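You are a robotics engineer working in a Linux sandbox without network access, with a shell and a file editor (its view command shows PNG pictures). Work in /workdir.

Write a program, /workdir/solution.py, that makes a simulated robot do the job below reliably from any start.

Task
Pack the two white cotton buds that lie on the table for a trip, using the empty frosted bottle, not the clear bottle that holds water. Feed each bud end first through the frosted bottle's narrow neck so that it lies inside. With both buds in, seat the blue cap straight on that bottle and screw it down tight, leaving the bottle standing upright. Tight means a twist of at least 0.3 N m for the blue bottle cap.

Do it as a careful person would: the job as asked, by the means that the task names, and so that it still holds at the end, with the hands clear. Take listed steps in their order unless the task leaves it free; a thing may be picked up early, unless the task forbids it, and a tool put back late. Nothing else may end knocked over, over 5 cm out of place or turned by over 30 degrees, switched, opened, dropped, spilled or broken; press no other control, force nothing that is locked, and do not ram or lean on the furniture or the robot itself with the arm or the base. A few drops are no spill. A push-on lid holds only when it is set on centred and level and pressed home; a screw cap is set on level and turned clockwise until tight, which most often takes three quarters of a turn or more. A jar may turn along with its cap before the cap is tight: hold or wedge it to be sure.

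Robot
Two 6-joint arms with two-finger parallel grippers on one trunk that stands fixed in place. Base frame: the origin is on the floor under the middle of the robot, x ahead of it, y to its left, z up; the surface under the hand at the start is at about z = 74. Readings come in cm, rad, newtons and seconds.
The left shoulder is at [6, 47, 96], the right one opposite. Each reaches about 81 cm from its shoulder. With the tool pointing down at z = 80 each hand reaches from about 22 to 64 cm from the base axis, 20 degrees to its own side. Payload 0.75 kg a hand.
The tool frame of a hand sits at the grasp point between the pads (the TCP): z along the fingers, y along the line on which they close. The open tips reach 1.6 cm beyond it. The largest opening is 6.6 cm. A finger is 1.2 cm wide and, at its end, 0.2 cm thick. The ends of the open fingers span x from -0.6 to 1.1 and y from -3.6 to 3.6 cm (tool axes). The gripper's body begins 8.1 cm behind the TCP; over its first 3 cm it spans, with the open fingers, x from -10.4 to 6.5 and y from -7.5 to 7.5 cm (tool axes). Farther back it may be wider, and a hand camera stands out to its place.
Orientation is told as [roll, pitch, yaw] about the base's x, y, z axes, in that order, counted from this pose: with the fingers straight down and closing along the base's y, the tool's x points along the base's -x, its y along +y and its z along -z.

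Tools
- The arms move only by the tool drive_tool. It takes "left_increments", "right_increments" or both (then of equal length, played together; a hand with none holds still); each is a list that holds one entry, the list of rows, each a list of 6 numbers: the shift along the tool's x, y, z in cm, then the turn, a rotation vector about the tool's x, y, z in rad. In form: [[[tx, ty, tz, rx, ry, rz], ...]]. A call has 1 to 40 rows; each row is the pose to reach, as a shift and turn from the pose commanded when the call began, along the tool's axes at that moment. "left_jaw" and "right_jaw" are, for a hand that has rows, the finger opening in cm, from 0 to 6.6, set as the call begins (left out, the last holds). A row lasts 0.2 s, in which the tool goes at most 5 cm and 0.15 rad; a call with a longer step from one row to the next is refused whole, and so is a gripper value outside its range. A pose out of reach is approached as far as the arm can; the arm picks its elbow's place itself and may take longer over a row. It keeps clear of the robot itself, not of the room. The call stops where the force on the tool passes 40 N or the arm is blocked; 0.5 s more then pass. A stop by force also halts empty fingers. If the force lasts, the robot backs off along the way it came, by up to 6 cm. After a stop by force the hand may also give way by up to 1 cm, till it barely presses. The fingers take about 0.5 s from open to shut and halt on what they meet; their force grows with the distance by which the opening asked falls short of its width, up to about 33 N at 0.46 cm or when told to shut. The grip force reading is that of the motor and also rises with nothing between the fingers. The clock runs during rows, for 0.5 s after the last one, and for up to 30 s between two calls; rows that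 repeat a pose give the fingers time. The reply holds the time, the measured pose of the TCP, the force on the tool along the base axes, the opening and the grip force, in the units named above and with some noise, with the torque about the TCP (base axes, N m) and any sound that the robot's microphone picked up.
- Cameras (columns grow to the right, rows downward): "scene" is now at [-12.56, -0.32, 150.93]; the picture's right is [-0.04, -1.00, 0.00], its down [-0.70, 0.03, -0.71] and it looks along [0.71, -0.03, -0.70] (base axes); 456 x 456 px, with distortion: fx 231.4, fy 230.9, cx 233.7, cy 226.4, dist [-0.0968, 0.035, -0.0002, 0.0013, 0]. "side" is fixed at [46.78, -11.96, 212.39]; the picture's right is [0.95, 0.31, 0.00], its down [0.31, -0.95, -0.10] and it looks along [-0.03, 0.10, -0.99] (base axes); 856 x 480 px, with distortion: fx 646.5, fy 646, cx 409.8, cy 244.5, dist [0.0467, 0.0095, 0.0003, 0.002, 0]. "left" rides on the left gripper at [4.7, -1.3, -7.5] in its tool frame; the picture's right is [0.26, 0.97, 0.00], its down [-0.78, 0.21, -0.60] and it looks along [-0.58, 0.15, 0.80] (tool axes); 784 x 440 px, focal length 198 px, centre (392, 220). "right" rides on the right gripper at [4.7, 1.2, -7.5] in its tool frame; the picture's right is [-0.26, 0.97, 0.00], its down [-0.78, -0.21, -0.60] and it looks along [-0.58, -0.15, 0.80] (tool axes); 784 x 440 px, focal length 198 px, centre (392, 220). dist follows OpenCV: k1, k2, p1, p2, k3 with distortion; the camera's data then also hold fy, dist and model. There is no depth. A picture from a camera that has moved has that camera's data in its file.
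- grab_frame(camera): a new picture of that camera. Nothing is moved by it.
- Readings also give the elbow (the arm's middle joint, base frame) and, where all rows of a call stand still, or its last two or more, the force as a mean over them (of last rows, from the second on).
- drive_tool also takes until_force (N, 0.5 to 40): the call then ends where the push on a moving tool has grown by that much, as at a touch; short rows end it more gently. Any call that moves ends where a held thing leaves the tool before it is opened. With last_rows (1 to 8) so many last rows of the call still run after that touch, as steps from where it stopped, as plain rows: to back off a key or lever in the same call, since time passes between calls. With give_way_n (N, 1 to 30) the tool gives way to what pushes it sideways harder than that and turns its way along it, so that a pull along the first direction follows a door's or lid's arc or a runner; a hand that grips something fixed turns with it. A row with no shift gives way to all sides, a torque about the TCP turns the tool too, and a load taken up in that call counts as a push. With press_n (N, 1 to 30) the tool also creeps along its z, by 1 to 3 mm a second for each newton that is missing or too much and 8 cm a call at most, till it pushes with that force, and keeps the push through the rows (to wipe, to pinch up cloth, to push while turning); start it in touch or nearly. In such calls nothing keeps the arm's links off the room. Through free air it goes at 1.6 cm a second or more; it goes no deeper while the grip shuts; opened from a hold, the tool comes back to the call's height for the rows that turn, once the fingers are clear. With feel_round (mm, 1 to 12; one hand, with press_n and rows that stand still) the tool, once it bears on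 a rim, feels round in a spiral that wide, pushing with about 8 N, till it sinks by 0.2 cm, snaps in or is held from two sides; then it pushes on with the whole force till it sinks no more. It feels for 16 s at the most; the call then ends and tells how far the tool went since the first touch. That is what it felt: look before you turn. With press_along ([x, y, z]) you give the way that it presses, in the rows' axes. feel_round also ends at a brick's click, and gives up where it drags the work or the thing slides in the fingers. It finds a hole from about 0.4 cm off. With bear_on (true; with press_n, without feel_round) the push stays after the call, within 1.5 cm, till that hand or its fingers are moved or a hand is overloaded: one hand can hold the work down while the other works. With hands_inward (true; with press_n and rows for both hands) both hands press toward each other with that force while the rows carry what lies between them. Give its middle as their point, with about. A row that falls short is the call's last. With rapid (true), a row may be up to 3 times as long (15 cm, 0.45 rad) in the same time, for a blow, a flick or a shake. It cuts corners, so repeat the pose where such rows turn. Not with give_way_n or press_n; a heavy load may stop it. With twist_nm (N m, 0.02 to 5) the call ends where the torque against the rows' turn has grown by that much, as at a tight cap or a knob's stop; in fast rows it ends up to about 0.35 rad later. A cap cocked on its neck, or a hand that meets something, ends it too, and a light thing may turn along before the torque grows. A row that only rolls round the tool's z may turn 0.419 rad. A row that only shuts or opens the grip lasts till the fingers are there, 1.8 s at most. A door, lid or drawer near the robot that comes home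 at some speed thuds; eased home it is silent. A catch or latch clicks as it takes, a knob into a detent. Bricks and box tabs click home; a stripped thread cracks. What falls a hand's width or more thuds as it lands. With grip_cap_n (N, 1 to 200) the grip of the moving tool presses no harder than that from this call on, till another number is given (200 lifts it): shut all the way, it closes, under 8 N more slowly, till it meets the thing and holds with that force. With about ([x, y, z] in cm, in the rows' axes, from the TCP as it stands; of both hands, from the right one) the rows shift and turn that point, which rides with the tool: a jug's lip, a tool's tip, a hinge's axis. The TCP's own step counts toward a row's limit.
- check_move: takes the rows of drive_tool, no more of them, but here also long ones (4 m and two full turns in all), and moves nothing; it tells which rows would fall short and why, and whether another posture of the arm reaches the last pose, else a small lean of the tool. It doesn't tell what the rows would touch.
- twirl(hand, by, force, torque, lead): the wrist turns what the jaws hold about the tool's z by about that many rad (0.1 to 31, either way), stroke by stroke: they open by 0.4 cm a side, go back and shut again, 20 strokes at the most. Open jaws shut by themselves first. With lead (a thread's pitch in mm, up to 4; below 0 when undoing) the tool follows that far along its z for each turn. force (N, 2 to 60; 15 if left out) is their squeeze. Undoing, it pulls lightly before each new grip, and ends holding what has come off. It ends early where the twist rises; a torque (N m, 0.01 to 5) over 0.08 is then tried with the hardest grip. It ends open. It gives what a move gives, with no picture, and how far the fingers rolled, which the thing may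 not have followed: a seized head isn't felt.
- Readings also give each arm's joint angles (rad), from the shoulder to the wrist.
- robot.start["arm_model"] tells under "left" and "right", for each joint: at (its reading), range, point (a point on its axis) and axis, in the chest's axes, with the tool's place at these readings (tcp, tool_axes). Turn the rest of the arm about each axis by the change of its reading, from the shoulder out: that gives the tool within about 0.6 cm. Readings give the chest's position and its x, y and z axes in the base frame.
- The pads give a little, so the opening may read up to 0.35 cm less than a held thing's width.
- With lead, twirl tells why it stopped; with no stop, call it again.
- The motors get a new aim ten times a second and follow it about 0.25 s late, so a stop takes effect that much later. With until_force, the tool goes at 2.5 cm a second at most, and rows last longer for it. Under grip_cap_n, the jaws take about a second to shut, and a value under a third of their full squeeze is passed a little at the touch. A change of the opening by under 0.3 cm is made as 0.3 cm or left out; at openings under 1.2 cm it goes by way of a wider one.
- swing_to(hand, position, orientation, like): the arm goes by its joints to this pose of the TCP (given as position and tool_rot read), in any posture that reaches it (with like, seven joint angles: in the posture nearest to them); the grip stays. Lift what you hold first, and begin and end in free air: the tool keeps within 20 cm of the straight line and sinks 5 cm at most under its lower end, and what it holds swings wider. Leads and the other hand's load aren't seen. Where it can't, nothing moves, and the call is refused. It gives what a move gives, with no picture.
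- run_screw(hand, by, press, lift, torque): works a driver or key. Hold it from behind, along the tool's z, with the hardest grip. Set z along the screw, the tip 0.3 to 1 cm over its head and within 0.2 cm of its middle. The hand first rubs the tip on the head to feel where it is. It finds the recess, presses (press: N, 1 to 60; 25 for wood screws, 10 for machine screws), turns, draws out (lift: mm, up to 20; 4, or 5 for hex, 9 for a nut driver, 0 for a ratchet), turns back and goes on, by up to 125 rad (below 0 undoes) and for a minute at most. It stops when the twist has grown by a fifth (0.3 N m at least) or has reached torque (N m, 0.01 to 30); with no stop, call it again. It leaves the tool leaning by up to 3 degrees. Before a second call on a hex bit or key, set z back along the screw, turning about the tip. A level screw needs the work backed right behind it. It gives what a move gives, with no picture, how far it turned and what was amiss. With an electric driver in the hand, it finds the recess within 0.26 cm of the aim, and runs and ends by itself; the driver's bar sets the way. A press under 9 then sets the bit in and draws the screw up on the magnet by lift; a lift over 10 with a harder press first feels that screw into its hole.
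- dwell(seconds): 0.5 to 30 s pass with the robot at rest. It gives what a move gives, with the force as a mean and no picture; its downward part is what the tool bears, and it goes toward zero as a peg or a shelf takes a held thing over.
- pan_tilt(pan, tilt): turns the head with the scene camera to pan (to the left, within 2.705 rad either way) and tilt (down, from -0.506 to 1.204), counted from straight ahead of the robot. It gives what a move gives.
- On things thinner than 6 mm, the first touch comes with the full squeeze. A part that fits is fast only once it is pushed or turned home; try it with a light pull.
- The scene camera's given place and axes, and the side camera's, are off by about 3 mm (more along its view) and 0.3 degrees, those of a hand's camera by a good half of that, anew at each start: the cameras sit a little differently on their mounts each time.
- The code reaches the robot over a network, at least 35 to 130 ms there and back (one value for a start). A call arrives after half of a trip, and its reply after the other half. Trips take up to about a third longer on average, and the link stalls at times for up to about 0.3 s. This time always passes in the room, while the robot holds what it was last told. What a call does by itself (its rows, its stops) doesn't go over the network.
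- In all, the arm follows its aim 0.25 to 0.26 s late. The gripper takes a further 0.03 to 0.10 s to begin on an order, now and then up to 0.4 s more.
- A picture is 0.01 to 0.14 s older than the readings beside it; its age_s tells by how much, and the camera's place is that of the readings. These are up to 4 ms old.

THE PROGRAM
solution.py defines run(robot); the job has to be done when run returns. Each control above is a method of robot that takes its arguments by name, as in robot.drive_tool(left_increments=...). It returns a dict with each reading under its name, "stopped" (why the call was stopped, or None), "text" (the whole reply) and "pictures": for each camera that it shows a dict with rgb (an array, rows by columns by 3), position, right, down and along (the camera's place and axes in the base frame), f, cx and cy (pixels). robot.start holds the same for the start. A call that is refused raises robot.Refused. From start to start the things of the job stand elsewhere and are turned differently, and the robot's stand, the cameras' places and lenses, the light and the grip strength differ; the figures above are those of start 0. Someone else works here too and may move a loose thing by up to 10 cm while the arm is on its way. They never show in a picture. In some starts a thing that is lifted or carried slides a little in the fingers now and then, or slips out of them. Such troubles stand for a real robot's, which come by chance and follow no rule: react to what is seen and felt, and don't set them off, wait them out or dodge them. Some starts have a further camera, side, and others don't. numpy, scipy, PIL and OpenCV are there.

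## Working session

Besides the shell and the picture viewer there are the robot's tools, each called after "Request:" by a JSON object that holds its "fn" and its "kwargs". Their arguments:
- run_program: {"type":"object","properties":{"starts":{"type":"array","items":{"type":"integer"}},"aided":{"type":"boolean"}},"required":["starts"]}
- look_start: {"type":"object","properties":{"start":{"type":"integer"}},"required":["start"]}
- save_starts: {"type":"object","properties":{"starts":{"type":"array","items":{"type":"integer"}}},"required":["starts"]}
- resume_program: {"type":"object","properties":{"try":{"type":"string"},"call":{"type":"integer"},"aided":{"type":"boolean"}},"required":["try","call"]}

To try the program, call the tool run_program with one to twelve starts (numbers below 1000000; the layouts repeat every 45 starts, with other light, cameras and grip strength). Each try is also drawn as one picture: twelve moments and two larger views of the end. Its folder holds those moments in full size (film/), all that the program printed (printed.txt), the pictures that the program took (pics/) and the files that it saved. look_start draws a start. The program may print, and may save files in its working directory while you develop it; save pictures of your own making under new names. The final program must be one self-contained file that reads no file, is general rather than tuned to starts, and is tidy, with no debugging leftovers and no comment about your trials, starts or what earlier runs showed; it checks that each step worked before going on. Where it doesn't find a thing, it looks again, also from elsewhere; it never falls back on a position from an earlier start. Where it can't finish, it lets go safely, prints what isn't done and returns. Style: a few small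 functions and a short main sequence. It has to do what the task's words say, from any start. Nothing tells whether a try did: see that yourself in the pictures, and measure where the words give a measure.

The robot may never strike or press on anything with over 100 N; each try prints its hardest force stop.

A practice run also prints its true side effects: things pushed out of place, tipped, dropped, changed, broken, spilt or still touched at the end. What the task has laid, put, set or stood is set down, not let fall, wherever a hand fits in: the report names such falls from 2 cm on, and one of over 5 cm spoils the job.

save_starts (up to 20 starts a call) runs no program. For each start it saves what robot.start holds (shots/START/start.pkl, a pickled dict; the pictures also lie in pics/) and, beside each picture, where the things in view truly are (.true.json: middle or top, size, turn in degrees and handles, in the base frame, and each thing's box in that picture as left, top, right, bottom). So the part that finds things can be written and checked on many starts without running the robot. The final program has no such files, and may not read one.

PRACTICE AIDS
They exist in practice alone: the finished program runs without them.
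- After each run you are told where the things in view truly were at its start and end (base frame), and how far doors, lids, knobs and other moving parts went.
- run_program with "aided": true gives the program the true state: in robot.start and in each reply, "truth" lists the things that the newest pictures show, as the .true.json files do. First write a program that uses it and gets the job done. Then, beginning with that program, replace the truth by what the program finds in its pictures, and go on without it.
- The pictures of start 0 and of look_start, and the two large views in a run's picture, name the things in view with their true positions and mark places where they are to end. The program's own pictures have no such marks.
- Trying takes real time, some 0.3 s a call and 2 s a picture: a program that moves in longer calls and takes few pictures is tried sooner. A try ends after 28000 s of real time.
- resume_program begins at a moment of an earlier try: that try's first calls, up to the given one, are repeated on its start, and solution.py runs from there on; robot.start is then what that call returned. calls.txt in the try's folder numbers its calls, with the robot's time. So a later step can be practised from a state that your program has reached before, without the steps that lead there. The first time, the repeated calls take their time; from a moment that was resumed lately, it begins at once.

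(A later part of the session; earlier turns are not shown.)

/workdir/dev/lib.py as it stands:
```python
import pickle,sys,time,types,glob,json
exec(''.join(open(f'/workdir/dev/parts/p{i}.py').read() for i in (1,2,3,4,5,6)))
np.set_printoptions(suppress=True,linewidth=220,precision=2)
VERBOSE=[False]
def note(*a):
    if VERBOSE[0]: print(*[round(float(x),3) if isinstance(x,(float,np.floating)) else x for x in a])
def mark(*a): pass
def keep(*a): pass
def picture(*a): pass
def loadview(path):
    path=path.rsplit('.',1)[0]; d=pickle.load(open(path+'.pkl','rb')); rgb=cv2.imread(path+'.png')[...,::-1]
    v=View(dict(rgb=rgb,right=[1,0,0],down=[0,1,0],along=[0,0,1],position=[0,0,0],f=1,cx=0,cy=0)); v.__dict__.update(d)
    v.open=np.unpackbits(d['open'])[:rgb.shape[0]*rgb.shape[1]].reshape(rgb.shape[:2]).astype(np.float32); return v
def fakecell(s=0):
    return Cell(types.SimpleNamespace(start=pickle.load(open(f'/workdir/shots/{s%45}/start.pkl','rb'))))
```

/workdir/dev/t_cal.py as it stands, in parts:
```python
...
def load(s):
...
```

```bash
cd /workdir/dev; python - <<'EOF'
from lib import *
for s in (0,19,33,7,12):
    L=pickle.load(open(f'/workdir/runs/008_start{s}/log.pkl','rb'))
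    C=open(f'/workdir/runs/008_start{s}/calls.txt').read().split('\n')
    print(s)
    n=0
    for i,(nm,k,r) in enumerate(L[45:],45):
        if nm=='swing_to' and k['like'][5]<0.8 and k['position'][2]>98:
            print('  ',i,k['hand'],np.array(k['position']),np.array(k['orientation']),np.array(k['like']),np.array(r[k['hand']+'_joint angles']),r['stopped'], r['clock']); n+=1
            if n>3: break
EOF
./lg 008_start19 | sed -n '/#84 /,/#93 /p'; ./lg 008_start33 | sed -n '/#114 /,/#123 /p'; ./lg 008_start19 "view|line right" | sed -n 5,22p
```

```text
0
   49 right [ 56.88 -21.86 105.71] [ 2.98 -1.51 -2.55] [ 0.47  0.26  0.    1.99  0.06 -0.75 -0.04] [ 0.47  0.31  0.    1.99  0.07 -0.74 -0.04] None 65.4
   110 left [ 52.34   5.92 106.38] [-0.71 -0.56  0.27] [0.72 0.38 0.   1.27 0.03 0.62 0.76] [0.72 0.43 0.   1.27 0.03 0.62 0.77] None 156.4
   135 left [ 52.24   6.06 106.5 ] [-0.71 -0.56  0.27] [0.72 0.38 0.   1.27 0.03 0.62 0.76] [0.72 0.43 0.   1.27 0.03 0.63 0.77] None 195.3
   160 left [ 52.14   6.1  106.47] [-0.72 -0.56  0.28] [0.72 0.37 0.   1.29 0.03 0.61 0.77] [ 0.7   0.42  0.    1.25 -0.02  0.71  0.84] stopped (left hand): the held thing left the tool; the commanded pose is now the measured one 234.3
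19
   49 right [ 34.22  -1.98 105.65] [-2.5  -1.5  -2.78] [ 1.02  0.17  0.    2.14  0.03 -0.78 -0.06] [ 1.02  0.2   0.    2.13  0.03 -0.77 -0.06] None 64.3
33
   49 right [ 37.58   1.01 105.41] [ 2.05 -1.48 -1.06] [ 0.99  0.28  0.    1.96  0.02 -0.71  0.07] [ 0.99  0.32  0.    1.96  0.02 -0.7   0.07] None 67.0
   92 left [ 51.17   4.68 104.02] [ 0.07 -0.8  -0.85] [ 0.75  0.42  0.    1.26  0.01  0.66 -0.08] [ 0.58  0.21  0.    1.41  0.    1.37 -0.07] stopped (left hand): the held thing left the tool; the commanded pose is now the measured one 129.8
   120 left [ 55.48   5.61 104.09] [-0.5  -0.66  0.03] [0.7  0.52 0.   1.09 0.01 0.72 0.54] [0.69 0.53 0.   1.09 0.   0.74 0.55] None 168.0
   145 left [ 55.48   5.47 104.1 ] [-0.5  -0.66  0.03] [0.7  0.52 0.   1.08 0.01 0.73 0.55] [0.69 0.53 0.   1.09 0.   0.74 0.55] None 207.2
7
   132 left [ 47.5  -15.29 103.83] [ 1.98 -1.53 -2.96] [ 0.98  0.83  0.    1.03  0.   -0.3  -0.04] [ 0.98  0.83  0.    1.03  0.01 -0.29 -0.05] None 191.4
12
   62 left [ 40.68   0.98 103.51] [-0.13 -0.78 -0.73] [ 0.93  0.28  0.    1.48 -0.02  0.6   0.15] [ 0.93  0.28  0.    1.49 -0.02  0.61  0.15] None 82.8
   63 left [ 38.72  -8.5  102.93] [ 1.14 -1.54 -2.18] [ 1.04  0.49  0.    1.66 -0.01 -0.57 -0.01] [ 1.03  0.49  0.    1.66 -0.02 -0.56 -0.01] None 84.9
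   81 left [ 40.68   1.27 105.53] [-0.15 -0.81 -0.71] [ 0.92  0.25  0.    1.47 -0.01  0.61  0.16] [ 0.93  0.29  0.    1.49 -0.01  0.6   0.15] None 104.9
   106 left [ 39.67  -3.79 103.12] [ 0.37 -0.7  -1.51] [ 0.99  0.4   0.    1.3  -0.02  0.67 -0.38] [ 0.99  0.41  0.    1.3  -0.02  0.68 -0.38] None 143.2
 116.0 #84 pinched [ 0.08 0.01 -0.12] 0.39 25.7
 118.2 #85 line left [39.13 34.75 79. ] err [-0.1 0.01 -0.11] 0.004 q [ 0.37 0.36 2.08 -0.04 0.73 0.81]
 119.2 #87 view 029_left cap [35.0, -2.2, 74.8] y-180.0 bud [31.0, 24.7] bud [37.0, 33.8, 77.7] bottle [48.4, -12.9, 82.1] y-37.0
 119.2 #87 held? 0.814 [0.04] [-0.1] 4.55 [ 5.75 -0.04 1.37] [ 1. -0. -0.]
 122.3 #88 line left [ 39.07 34.74 103. ] err [0.1 0.13 0.07] 0.006 q [ 0.36 -0. 1.67 -0.05 1.5 0.81]
 123.4 #90 view 030_left bud [31.0, 24.7] bud [37.3, 34.1, 101.7] t31 bottle [48.4, -12.9, 82.1] y-37.0
 123.4 #91 TROUBLE swing_to was refused: it found no way there; nothing moved
 129.7 #94 line left [39.13 34.75 75.6 ] err [-0.02 -0.06 0.17] 0.006 q [ 0.37 0.45 2.08 -0.05 0.64 0.82]
 135.2 #96 line left [ 38.99 34.71 103. ] err [-0.06 0. -0. ] 0.006 q [ 0.37 -0.01 1.67 -0.05 1.5 0.81]
 136.7 #98 view 031_scene bud [31.0, 24.7] bud [37.1, 33.6] t60 bottle [48.4, -12.9, 82.1] y-37.0
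 136.7 #98 bottle? [ 47.6 -12.8 74. ] 1.0 [ 47.98 -12.89 74. ] 1.0 0.769
 136.7 #99 view 032_scene bud [31.0, 24.7] bud [37.1, 33.6] t60 bottle [48.4, -12.9, 82.1] y-37.0
 136.7 #99 bud? [37.37 33.23 74.23] [0.89 0.46 0. ] 0.542 7.35
 136.7 #99 bud? [31.15 24.44 74.23] [-0.99 0.17 0. ] 0.444 7.4
 136.7 #100 view 033_scene bud [31.0, 24.7] bud [37.1, 33.6] t60 bottle [48.4, -12.9, 82.1] y-37.0
 136.7 #100 bud? [37.37 33.23 74.23] [0.89 0.46 0. ] 0.543 7.35
 136.7 #100 bud? [31.15 24.44 74.23] [-0.99 0.17 0. ] 0.44 7.4
 136.7 #100 cap? [35. -2.6 74. ] 1.0 [35.29 -2.26 74. ] 1.0 0.2
 143.1 #102 line left [39.14 34.15 82. ] err [-0.03 -0.03 0.08] 0.007 q [ 0.38 0.29 2.05 -0.05 0.83 0.81]
 144.2 #104 view 034_left cap [35.0, -2.2, 74.8] y-180.0 bud [31.0, 24.7] bud [37.1, 33.6] t60 bottle [48.4, -12.9, 82.1] y-37.0
 144.2 #104 bud? [37.4 33.48 74.23] [0.87 0.49 0. ] 0.604 7.5
 144.2 #104 bud grasp left [39.14 34.45 75.6 ] [-0.87 -0.49 0. ] [ 0. 0. -1.]
 146.7 #105 line left [39.14 34.45 76.8 ] err [-0.03 -0.05 0.03] 0.004 q [ 0.38 0.42 2.07 -0.05 0.68 0.83]
 147.7 #107 view 035_left cap [35.0, -2.2, 74.8] y-180.0 bud [31.0, 24.7] bud [37.1, 33.6] t60 bottle [48.4, -12.9, 82.1] y-37.0
 149.6 #108 line left [39.14 34.45 75.25] err [-0.04 -0.02 0.21] 0.003 q [ 0.38 0.46 2.08 -0.05 0.64 0.82]
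 149.6 #108 on table [-0.04 -0.02 -0.14] [2.8, -2.5, 17.0]
 151.4 #109 pinched [-0.01 -0.01 -0.13] 0.39 25.7
 153.6 #110 line left [39.14 34.45 79. ] err [-0.08 0.07 -0.06] 0.004 q [ 0.37 0.36 2.07 -0.05 0.74 0.82]
 154.6 #112 view 036_left cap [35.0, -2.2, 74.8] y-180.0 bud [31.0, 24.7] bud [37.2, 33.6, 77.8] t59 bottle [48.4, -12.9, 82.1] y-37.0
 154.6 #112 held? 0.822 [0.02] [-0.07] 4.45 [ 5.65 -0.03 1.37] [ 1. -0. -0.]
 157.7 #113 line left [ 39.11 34.51 103. ] err [-0.09 0.04 -0.01] 0.005 q [ 0.38 0. 1.67 -0.05 1.51 0.82]
 158.8 #115 view 037_left bud [31.0, 24.7] bud [37.2, 33.8, 101.9] t60 bottle [48.4, -12.9, 82.1] y-37.0
 158.8 #116 TROUBLE swing_to was refused: it found no way there; nothing moved
 165.1 #119 line left [39.14 34.45 75.6 ] err [0.11 0.03 0. ] 0.005 q [ 0.37 0.46 2.07 -0.05 0.64 0.82]
 170.2 #121 line left [ 39.18 34.49 103. ] err [-0.03 -0.03 0.09] 0.001 q [ 0.37 0.01 1.66 -0.05 1.51 0.83]
 171.7 #123 view 038_scene bud [31.0, 24.7] bud [37.3, 33.5] t60 bottle [48.4, -12.9, 82.1] y-37.0
 171.7 #123 bottle? [ 47.6 -12.8 74. ] 1.0 [ 47.97 -12.89 74. ] 1.0 0.767
 171.7 #124 view 039_scene bud [31.0, 24.7] bud [37.3, 33.5] t60 bottle [48.4, -12.9, 82.1] y-37.0
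 171.7 #124 bud? [37.62 33.21 74.23] [0.88 0.47 0. ] 0.541 7.75
 171.7 #124 bud? [31.15 24.44 74.23] [-0.99 0.17 0. ] 0.449 7.4
 171.7 #125 view 040_scene bud [31.0, 24.7] bud [37.3, 33.5] t60 bottle [48.4, -12.9, 82.1] y-37.0
 171.7 #125 bud? [37.62 33.22 74.23] [0.88 0.47 0. ] 0.508 7.85
 171.7 #125 bud? [31.15 24.44 74.23] [-0.99 0.17 0. ] 0.446 7.4
 171.7 #125 cap? [35. -2.6 74. ] 1.0 [35.28 -2.26 74. ] 1.0 0.2
 178.1 #127 line left [39.39 34.15 82. ] err [ 0.11 -0.09 0.07] 0.004 q [ 0.38 0.3 2.03 -0.05 0.84 0.81]
 179.2 #129 view 041_left cap [35.0, -2.2, 74.8] y-180.0 bud [31.0, 24.7] bud [37.3, 33.5] t60 bottle [48.4, -12.9, 82.1] y-37.0
 179.2 #129 bud? [37.6 33.43 74.23] [0.87 0.49 0. ] 0.593 7.5
 179.2 #129 bud grasp left [39.34 34.41 75.6 ] [-0.87 -0.49 0. ] [ 0. 0. -1.]
 181.7 #130 line left [39.34 34.41 76.8 ] err [0.1 0.03 0.02] 0.004 q [ 0.37 0.43 2.06 -0.05 0.68 0.83]
 182.7 #132 view 042_left cap [35.0, -2.2, 74.8] y-180.0 bud [31.0, 24.7] bud [37.3, 33.5] t60 bottle [48.4, -12.9, 82.1] y-37.0
 184.6 #133 line left [39.34 34.41 75.25] err [ 0.04 -0.01 0.21] 0.005 q [ 0.37 0.46 2.07 -0.04 0.64 0.82]
 184.6 #133 on table [ 0.04 -0.01 -0.14] [3.0, -2.0, 13.8]
 186.4 #134 pinched [ 0.03 0.12 -0.15] 0.39 25.6
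 188.5 #135 line left [39.34 34.41 79. ] err [-0.03 0.04 -0.02] 0.003 q [ 0.37 0.37 2.06 -0.04 0.74 0.82]
 189.6 #137 view 043_left cap [35.0, -2.2, 74.8] y-180.0 bud [31.0, 24.7] bud [37.3, 33.5, 77.8] t60 bottle [48.4, -12.9, 82.1] y-37.0
 189.6 #137 held? 0.824 [-0.01] [0.03] 4.55 [5.75 0.01 1.37] [ 1. -0. -0.]
 192.7 #138 line left [ 39.35 34.41 103. ] err [-0.14 -0.03 0.05] 0.007 q [ 0.38 0. 1.66 -0.05 1.5 0.83]
 193.8 #140 view 044_left bud [31.0, 24.7] bud [37.3, 33.6, 102.0] t60 bottle [48.4, -12.9, 82.1] y-37.0
 193.8 #141 TROUBLE swing_to was refused: it found no way there; nothing moved
 200.1 #144 line left [39.34 34.41 75.6 ] err [-0.05 0.15 -0.07] 0.006 q [ 0.37 0.46 2.07 -0.05 0.64 0.83]
 205.2 #146 line left [ 39.12 34.94 103. ] err [-0.07 -0.17 -0.01] 0.009 q [ 0.37 0.01 1.66 -0.05 1.52 0.81]
 206.6 #148 view 045_scene bud [31.0, 24.7] bud [37.3, 33.6] t60 bottle [48.4, -12.9, 82.1] y-37.0
 206.6 #148 bottle? [ 47.6 -12.8 74. ] 1.0 [ 47.98 -12.89 74. ] 1.0 0.769
 206.6 #149 view 046_scene bud [31.0, 24.7] bud [37.3, 33.6] t60 bottle [48.4, -12.9, 82.1] y-37.0
 206.6 #149 bud? [37.42 33.15 74.23] [0.88 0.48 0. ] 0.546 7.45
 206.6 #149 bud? [31.15 24.44 74.23] [-0.99 0.17 0. ] 0.439 7.35
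 206.6 #150 view 047_scene bud [31.0, 24.7] bud [37.3, 33.6] t60 bottle [48.4, -12.9, 82.1] y-37.0
 206.6 #150 bud? [37.39 33.14 74.23] [0.88 0.48 0. ] 0.545 7.5
 206.6 #150 bud? [31.15 24.44 74.23] [-0.99 0.17 0. ] 0.451 7.35
 206.6 #150 cap? [35. -2. 74.] 1.0 [35.29 -2.26 74. ] 1.0 0.199
 213.1 #152 line left [39.18 34.1 82. ] err [-0.05 -0.01 0.07] 0.004 q [ 0.38 0.29 2.05 -0.05 0.83 0.82]
 214.1 #154 view 048_left cap [35.0, -2.2, 74.8] y-180.0 bud [31.0, 24.7] bud [37.3, 33.6] t60 bottle [48.4, -12.9, 82.1] y-37.0
 214.1 #154 bud? [37.55 33.47 74.23] [0.87 0.49 0. ] 0.595 7.5
 214.1 #154 bud grasp left [39.29 34.46 75.6 ] [-0.87 -0.49 0. ] [ 0. 0. -1.]
 216.6 #155 line left [39.29 34.46 76.8 ] err [0.01 0.01 0. ] 0.004 q [ 0.37 0.43 2.07 -0.04 0.68 0.82]
 217.7 #157 view 049_left cap [35.0, -2.2, 74.8] y-180.0 bud [31.0, 24.7] bud [37.3, 33.6] t60 bottle [48.4, -12.9, 82.1] y-37.0
 219.6 #158 line left [39.29 34.46 75.25] err [0.05 0.05 0.23] 0.004 q [ 0.37 0.46 2.07 -0.05 0.64 0.83]
 219.6 #158 on table [ 0.05 0.05 -0.12] [1.4, 0.9, 13.9]
 221.3 #159 pinched [ 0.04 0.06 -0.12] 0.39 26.2
 223.5 #160 >> drive_tool stopped in row 6 (left hand): the held thing left the tool
 223.5 #160 TROUBLE the left arm was stopped: stopped in row 6 (left hand): the held thing left the tool
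 230.0 #163 line left [ 39.21 34.47 103. ] err [-0.07 0.03 -0.19] 0.004 q [ 0.38 0.01 1.67 -0.05 1.5 0.83]
 231.4 #165 view 050_scene bud [31.0, 24.7] bud [37.3, 33.1] bottle [48.4, -12.9, 82.1] y-37.0
 231.4 #165 bottle? [ 47.6 -12.8 74. ] 1.0 [ 47.97 -12.89 74. ] 1.0 0.767
 231.4 #166 view 051_scene bud [31.0, 24.7] bud [37.3, 33.1] bottle [48.4, -12.9, 82.1] y-37.0
 231.4 #166 bud? [37.61 32.77 74.23] [0.89 0.45 0. ] 0.537 7.75
 231.4 #166 bud? [31.13 24.44 74.23] [-0.99 0.17 0. ] 0.443 7.4
 231.4 #167 view 052_scene bud [31.0, 24.7] bud [37.3, 33.1] bottle [48.4, -12.9, 82.1] y-37.0
 231.4 #167 bud? [37.61 32.78 74.23] [0.89 0.45 0. ] 0.54 7.75
 231.4 #167 bud? [31.15 24.44 74.23] [-0.99 0.17 0. ] 0.45 7.4
 231.4 #167 cap? [35. -2.6 74. ] 1.0 [35.28 -2.26 74. ] 1.0 0.201
 237.9 #169 line left [39.39 33.67 82. ] err [-0.04 -0.08 0. ] 0.003 q [ 0.39 0.3 2.03 -0.05 0.84 0.8 ]
 239.0 #171 view 053_left cap [35.0, -2.2, 74.8] y-180.0 bud [31.0, 24.7] bud [37.3, 33.1] bottle [48.4, -12.9, 82.1] y-37.0
 239.0 #171 bud? [37.56 32.95 74.23] [0.88 0.48 0. ] 0.591 7.45
 239.0 #171 bud grasp left [39.32 33.9 75.6 ] [-0.88 -0.48 0. ] [ 0. 0. -1.]
 241.4 #172 line left [39.32 33.9 76.8 ] err [0.05 0.02 0. ] 0.002 q [ 0.39 0.43 2.06 -0.05 0.68 0.83]
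 242.5 #174 view 054_left cap [35.0, -2.2, 74.8] y-180.0 bud [31.0, 24.7] bud [37.3, 33.1] bottle [48.4, -12.9, 82.1] y-37.0
 244.4 #175 line left [39.32 33.9 75.25] err [0.01 0.08 0.21] 0.006 q [ 0.39 0.47 2.06 -0.05 0.64 0.83]
 244.4 #175 on table [ 0.01 0.08 -0.14] [1.0, -0.4, 13.9]
 246.2 #176 pinched [ 0.04 0.11 -0.14] 0.39 26.3
 248.3 #177 line left [39.32 33.9 79. ] err [ 0.01 0.12 -0.06] 0.001 q [ 0.38 0.37 2.06 -0.05 0.74 0.82]
 249.4 #179 view 055_left cap [35.0, -2.2, 74.8] y-180.0 bud [31.0, 24.7] bud [37.4, 33.1, 77.8] bottle [48.4, -12.9, 82.1] y-37.0
 249.4 #179 held? 0.782 [0.02] [-0.08] 4.55 [ 5.7 -0.04 1.37] [ 1. -0. 0.]
 252.5 #180 line left [ 39.36 34.01 103. ] err [-0.04 -0.12 0.03] 0.003 q [ 0.39 0.02 1.65 -0.05 1.51 0.82]
 253.6 #182 view 056_left bud [31.0, 24.7] bud [37.5, 33.1, 101.9] bottle [48.4, -12.9, 82.1] y-37.0
 253.6 #183 TROUBLE swing_to was refused: it found no way there; nothing moved
 259.9 #186 line left [39.32 33.9 75.6 ] err [0. 0.04 0.02] 0.007 q [ 0.39 0.46 2.06 -0.05 0.65 0.83]
 265.0 #188 line left [ 39.27 33.95 103. ] err [-0.08 -0.06 0.12] 0.006 q [ 0.39 0.01 1.65 -0.05 1.51 0.83]
 266.4 #189 END 276.534
 158.7 #114 pinched [ 0.03 0.13 -0.08] 0.36 33.7
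 160.7 #115 line left [47.93 28.42 79. ] err [-0.03 0.05 -0.04] 0.004 q [0.42 0.62 1.59 0.01 0.94 1.18]
 161.8 #117 view 036_left cap [31.5, -8.0, 74.8] y180.0 bud [35.8, 17.0] bud [46.8, 26.4, 77.9] t152 bottle [47.2, -12.6, 82.2] y162.0
 161.8 #117 held? 0.81 [-0.04] [0.2] 4.15 [5.95 0.07 1.37] [ 1. -0. 0.]
 164.9 #118 line left [ 47.96 28.43 103. ] err [-0.07 -0.04 -0.03] 0.004 q [0.42 0.36 1.17 0.01 1.61 1.18]
 166.0 #120 view 037_left bud [35.8, 17.0] bud [46.6, 26.2, 101.9] t151 bottle [47.2, -12.6, 82.2] y162.0
 168.0 #122 TROUBLE swing_to was refused: it found no way there; nothing moved
 175.3 #125 line left [47.93 28.42 75.6 ] err [-0.1 0.01 0.1 ] 0.003 q [0.42 0.68 1.6 0.01 0.86 1.18]
 180.5 #127 line left [ 47.78 28.55 103. ] err [-0.04 0.07 0.05] 0.005 q [0.42 0.35 1.18 0.01 1.61 1.19]
 182.2 #129 view 038_scene
 182.2 #129 bottle? [ 46.4 -12.2 74. ] 1.0 [ 46.94 -12.12 74. ] 1.0 0.789
 182.2 #130 view 039_scene
 182.2 #130 bud? [47.85 28.15 74.23] [0.65 0.76 0. ] 0.4 4.55
 182.2 #130 bud? [35.58 17.67 74.23] [-0.02 1. 0. ] 0.319 7.1
 182.2 #131 view 040_scene
 182.2 #131 bud? [47.84 28.14 74.23] [0.65 0.76 0. ] 0.392 4.45
 182.2 #131 bud? [35.59 17.65 74.23] [-0.03 1. 0. ] 0.324 7.05
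 182.2 #131 cap? [31.4 -8. 74. ] 1.0 [31.57 -7.6 74. ] 1.0 0.185
 189.1 #133 line left [48.45 28.92 82. ] err [-0.12 -0.16 -0. ] 0.008 q [0.41 0.56 1.57 0.01 1. 1.19]
 190.2 #135 view 041_left
 190.2 #135 bud? [46.49 26.79 74.23] [0.66 0.75 0. ] 0.674 7.45
 190.2 #135 bud grasp left [47.82 28.29 75.6 ] [-0.66 -0.75 0. ] [ 0. 0. -1.]
 192.8 #136 line left [47.82 28.29 76.8 ] err [0.04 0.04 0.02] 0.002 q [0.42 0.66 1.6 0.01 0.88 1.18]
 193.9 #138 view 042_left
 195.8 #139 line left [47.82 28.29 75.25] err [-0.01 0.03 0.28] 0.001 q [0.43 0.69 1.6 0.01 0.85 1.19]
 195.8 #139 on table [-0.01 0.03 -0.07] [0.5, 0.6, 10.6]
 198.0 #140 pinched [-0.04 0.05 -0.08] 0.36 32.7
 200.0 #141 line left [47.82 28.29 79. ] err [ 0.08 0. -0.15] 0.008 q [0.43 0.62 1.58 0. 0.94 1.19]
 201.1 #143 view 043_left cap [31.5, -8.0, 74.8] y180.0 bud [35.8, 17.0] bud [46.8, 26.3, 77.6] t179 bottle [47.2, -12.6, 82.2] y162.0
 201.1 #143 held? 0.856 [-0.04] [0.18] 4.15 [5.8 0.07 1.37] [ 1. 0. -0.]
 204.2 #144 line left [ 47.95 28.27 103. ] err [ 0.06 0.07 -0.08] 0.005 q [0.43 0.37 1.16 0. 1.62 1.19]
 205.3 #146 view 044_left bud [35.8, 17.0] bud [46.8, 26.3, 101.8] t120 bottle [47.2, -12.6, 82.2] y162.0
 207.2 #148 TROUBLE swing_to was refused: it found no way there; nothing moved
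 214.6 #151 line left [47.82 28.29 75.6 ] err [-0.04 -0. 0.09] 0.004 q [0.43 0.69 1.6 0.01 0.86 1.19]
 219.8 #153 line left [ 47.77 28.34 103. ] err [0.15 0.13 0.03] 0.008 q [0.42 0.36 1.17 0. 1.61 1.19]
 221.5 #155 view 045_scene bud [35.8, 17.0] bud [46.8, 26.2] t60 bottle [47.2, -12.6, 82.2] y162.0
 221.5 #155 bottle? [ 46.4 -12.2 74. ] 1.0 [ 46.93 -12.12 74. ] 1.0 0.786
 221.5 #156 view 046_scene bud [35.8, 17.0] bud [46.8, 26.2] t60 bottle [47.2, -12.6, 82.2] y162.0
 221.5 #156 bud? [46.68 26.68 74.23] [0.66 0.75 0. ] 0.444 7.25
 221.5 #156 bud? [35.59 17.62 74.23] [-0.03 1. 0. ] 0.323 7.05
 221.5 #157 view 047_scene bud [35.8, 17.0] bud [46.8, 26.2] t60 bottle [47.2, -12.6, 82.2] y162.0
 221.5 #157 bud? [46.66 26.67 74.23] [0.66 0.75 0. ] 0.436 7.55
 221.5 #157 bud? [35.59 17.62 74.23] [-0.02 1. 0. ] 0.32 7.1
 221.5 #157 cap? [31.4 -8. 74. ] 1.0 [31.56 -7.6 74. ] 1.0 0.185
 228.4 #159 line left [48. 28.18 82. ] err [ 0.06 -0.15 0.09] 0.006 q [0.43 0.56 1.57 0.01 1.01 1.19]
 229.5 #161 view 048_left cap [31.5, -8.0, 74.8] y180.0 bud [35.8, 17.0] bud [46.8, 26.2] t60 bottle [47.2, -12.6, 82.2] y162.0
 229.5 #161 bud? [46.51 26.7 74.23] [0.66 0.75 0. ] 0.678 7.55
 229.5 #161 bud grasp left [47.84 28.21 75.6 ] [-0.66 -0.75 0. ] [ 0. 0. -1.]
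 232.0 #162 line left [47.84 28.21 76.8 ] err [ 0.08 0.02 -0.04] 0.003 q [0.43 0.66 1.6 0.01 0.88 1.19]
 233.1 #164 view 049_left cap [31.5, -8.0, 74.8] y180.0 bud [35.8, 17.0] bud [46.8, 26.2] t60 bottle [47.2, -12.6, 82.2] y162.0
 235.1 #165 line left [47.84 28.21 75.25] err [-0. 0.05 0.26] 0.001 q [0.43 0.69 1.6 0.01 0.86 1.19]
 235.1 #165 on table [-0. 0.05 -0.09] [-12.7, 7.0, 11.5]
 236.9 #166 pinched [ 0.1 0.05 -0.1 ] 0.36 33.2
 238.9 #167 line left [47.84 28.21 79. ] err [ 0. 0.01 -0.08] 0.002 q [0.43 0.62 1.59 0.01 0.93 1.19]
 240.0 #169 view 050_left cap [31.5, -8.0, 74.8] y180.0 bud [35.8, 17.0] bud [46.8, 26.2, 77.7] t60 bottle [47.2, -12.6, 82.2] y162.0
 240.0 #169 held? 0.843 [-0.06] [0.19] 4.25 [5.88 0.04 1.37] [1. 0. 0.]
 243.1 #170 line left [ 47.87 28.2 103. ] err [ 0.1 0.06 -0. ] 0.003 q [0.43 0.37 1.16 0.01 1.61 1.19]
 244.2 #172 view 051_left bud [35.8, 17.0] bud [46.8, 26.1, 101.8] t60 bottle [47.2, -12.6, 82.2] y162.0
 246.1 #174 TROUBLE swing_to was refused: it found no way there; nothing moved
 253.4 #177 line left [47.84 28.21 75.6 ] err [-0.06 0.1 -0.09] 0.008 q [0.43 0.69 1.6 0.01 0.85 1.2 ]
 258.8 #179 line left [ 47.79 28.27 103. ] err [0.1 0.06 0.07] 0.004 q [0.42 0.36 1.17 0.01 1.61 1.2 ]
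 260.6 #181 view 052_scene bud [35.8, 17.0] bud [46.7, 26.3] t60 bottle [47.2, -12.6, 82.2] y162.0
 260.6 #181 bottle? [ 46.4 -12.2 74. ] 1.0 [ 46.93 -12.12 74. ] 1.0 0.788
 260.6 #182 view 053_scene bud [35.8, 17.0] bud [46.7, 26.3] t60 bottle [47.2, -12.6, 82.2] y162.0
 260.6 #182 bud? [47.37 27.69 74.23] [0.66 0.75 0. ] 0.462 4.9
 260.6 #182 bud? [35.59 17.65 74.23] [-0.03 1. 0. ] 0.319 7.1
 260.6 #183 view 054_scene bud [35.8, 17.0] bud [46.7, 26.3] t60 bottle [47.2, -12.6, 82.2] y162.0
 260.6 #183 bud? [47.37 27.69 74.23] [0.66 0.75 0. ] 0.456 4.95
 260.6 #183 bud? [35.59 17.65 74.23] [-0.03 1. 0. ] 0.323 7.15
 260.6 #183 cap? [31.4 -8. 74. ] 1.0 [31.57 -7.6 74. ] 1.0 0.185
 267.5 #185 line left [48.01 28.46 82. ] err [-0.02 -0.17 0.06] 0.006 q [0.42 0.56 1.58 0.01 1. 1.19]
 268.6 #187 view 055_left cap [31.5, -8.0, 74.8] y180.0 bud [35.8, 17.0] bud [46.7, 26.3] t60 bottle [47.2, -12.6, 82.2] y162.0
 268.6 #187 bud? [46.33 26.77 74.23] [0.66 0.75 0. ] 0.68 7.55
 268.6 #187 bud grasp left [47.65 28.28 75.6 ] [-0.66 -0.75 0. ] [ 0. 0. -1.]
 271.1 #188 line left [47.65 28.28 76.8 ] err [-0.06 0.03 -0.02] 0.007 q [0.43 0.66 1.6 0.01 0.89 1.2 ]
 272.2 #190 view 056_left cap [31.5, -8.0, 74.8] y180.0 bud [35.8, 17.0] bud [46.7, 26.3] t60 bottle [47.2, -12.6, 82.2] y162.0
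 274.1 #191 line left [47.65 28.28 75.25] err [-0.05 0.03 0.25] 0.003 q [0.43 0.69 1.61 0. 0.85 1.2 ]
 274.1 #191 on table [-0.05 0.03 -0.1 ] [-0.2, 0.4, 10.9]
 275.9 #192 pinched [-0.02 0.05 -0.1 ] 0.36 32.8
 277.9 #193 line left [47.65 28.28 79. ] err [-0.04 -0.04 -0.1 ] 0.007 q [0.43 0.62 1.6 0.01 0.93 1.2 ]
 279.1 #195 view 057_left cap [31.5, -8.0, 74.8] y180.0 bud [35.8, 17.0] bud [46.6, 26.2, 77.7] t60 bottle [47.2, -12.6, 82.2] y162.0
 279.1 #195 held? 0.867 [-0.04] [0.16] 4.2 [5.8 0.06 1.37] [ 1. 0. -0.]
 282.0 #196 >> drive_tool stopped in row 9 (left hand): the held thing left the tool
 282.0 #196 TROUBLE the left arm was stopped: stopped in row 9 (left hand): the held thing left the tool
 287.0 #199 line left [ 47.61 28.21 103. ] err [ 0. 0.03 -0.09] 0.004 q [0.43 0.36 1.17 0.01 1.62 1.2 ]
 288.8 #200 END 289.682
 60.9 #49 view 018_right cap [35.0, -2.2, 74.8] y-180.0 bud [31.0, 24.7] bud [37.1, 33.9] bottle [37.3, 4.7, 82.1] y-16.0
 67.2 #51 line right [33.8 -1.06 83.7 ] err [ 0.01 0. -0.23] 0.008 q [ 1.02 0.79 2.08 0.02 -1.31 -0.06]
 68.3 #53 view 019_right cap [35.0, -2.2, 74.8] y-180.0 bud [31.0, 24.7] bud [37.1, 33.9] bottle [37.3, 4.7, 82.1] y-16.0
 68.3 #54 view 020_scene cap [35.0, -2.2, 74.8] y-180.0 bud [31.0, 24.7] bud [37.1, 33.9] bottle [37.3, 4.7, 82.1] y-16.0
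 69.9 #55 line right [33.8 -1.06 83.7 ] err [ 0.04 -0.01 -0.14] 0.005 q [ 1.02 0.79 2.08 0.02 -1.31 -0.06]
 75.6 #58 line right [37.17 4.49 83.7 ] err [ 0.09 -0.12 -0.14] 0.006 q [ 1.02 0.87 1.82 0.03 -1.12 -0.06]
 76.7 #60 view 021_right cap [35.0, -2.2, 74.8] y-180.0 bud [31.0, 24.7] bud [37.1, 33.9] bottle [37.3, 4.7, 82.1] y-16.0
 79.5 #62 view 022_scene cap [35.0, -2.2, 74.8] y-180.0 bud [31.0, 24.7] bud [37.1, 33.9] bottle [37.5, 4.6, 82.2] t1 y-17.0
 82.2 #63 line right [37.32 4.44 87.25] err [-0.04 -0.11 -0.47] 0.008 q [ 1.02 0.77 1.86 0.03 -1.05 -0.06]
 82.2 #64 view 023_scene cap [35.0, -2.2, 74.8] y-180.0 bud [31.0, 24.7] bud [37.1, 33.9] bottle [37.4, 4.5, 85.5] t1 y-17.0
 86.7 #65 line right [ 48. -13. 87.25] err [-0.14 0. -0.27] 0.006 q [ 0.67 0.68 2.11 0.03 -1.23 -0.06]
 86.7 #66 view 024_scene cap [35.0, -2.2, 74.8] y-180.0 bud [31.0, 24.7] bud [37.1, 33.9] bottle [48.1, -12.8, 85.7] y-37.0
 89.7 #67 line right [ 48. -13. 83.3] err [ 0.12 -0.08 0.1 ] 0.004 q [ 0.67 0.8 2.06 0.03 -1.3 -0.07]
 89.7 #68 view 025_scene cap [35.0, -2.2, 74.8] y-180.0 bud [31.0, 24.7] bud [37.1, 33.9] bottle [48.4, -12.9, 82.2] y-37.0
 94.0 #70 line right [ 42.94 -17.08 83.7 ] err [-0.1 -0.11 -0.35] 0.012 q [ 0.67 0.75 2.31 0.03 -1.49 -0.06]
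 96.5 #71 line right [ 42.83 -17.18 103. ] err [-0.12 0.01 -0.04] 0.004 q [ 0.68 0.04 2.37 0.04 -0.84 -0.07]
 100.2 #73 view 026_scene bud [31.0, 24.7] bud [37.1, 33.9] bottle [48.4, -12.9, 82.1] y-37.0
 106.0 #77 view 027_left cap [35.0, -2.2, 74.8] y-180.0 bud [31.0, 24.7] bud [37.1, 33.9] bottle [48.4, -12.9, 82.1] y-37.0
```

```bash
cd /workdir/dev; python sheet.py 008_start12 +23 +25 24 008_start7/$(grep -B3 "#144 held" /workdir/runs/008_start7/log.txt | grep -o "view [0-9]*" | cut -c6-)
```

```text
(no output)
```

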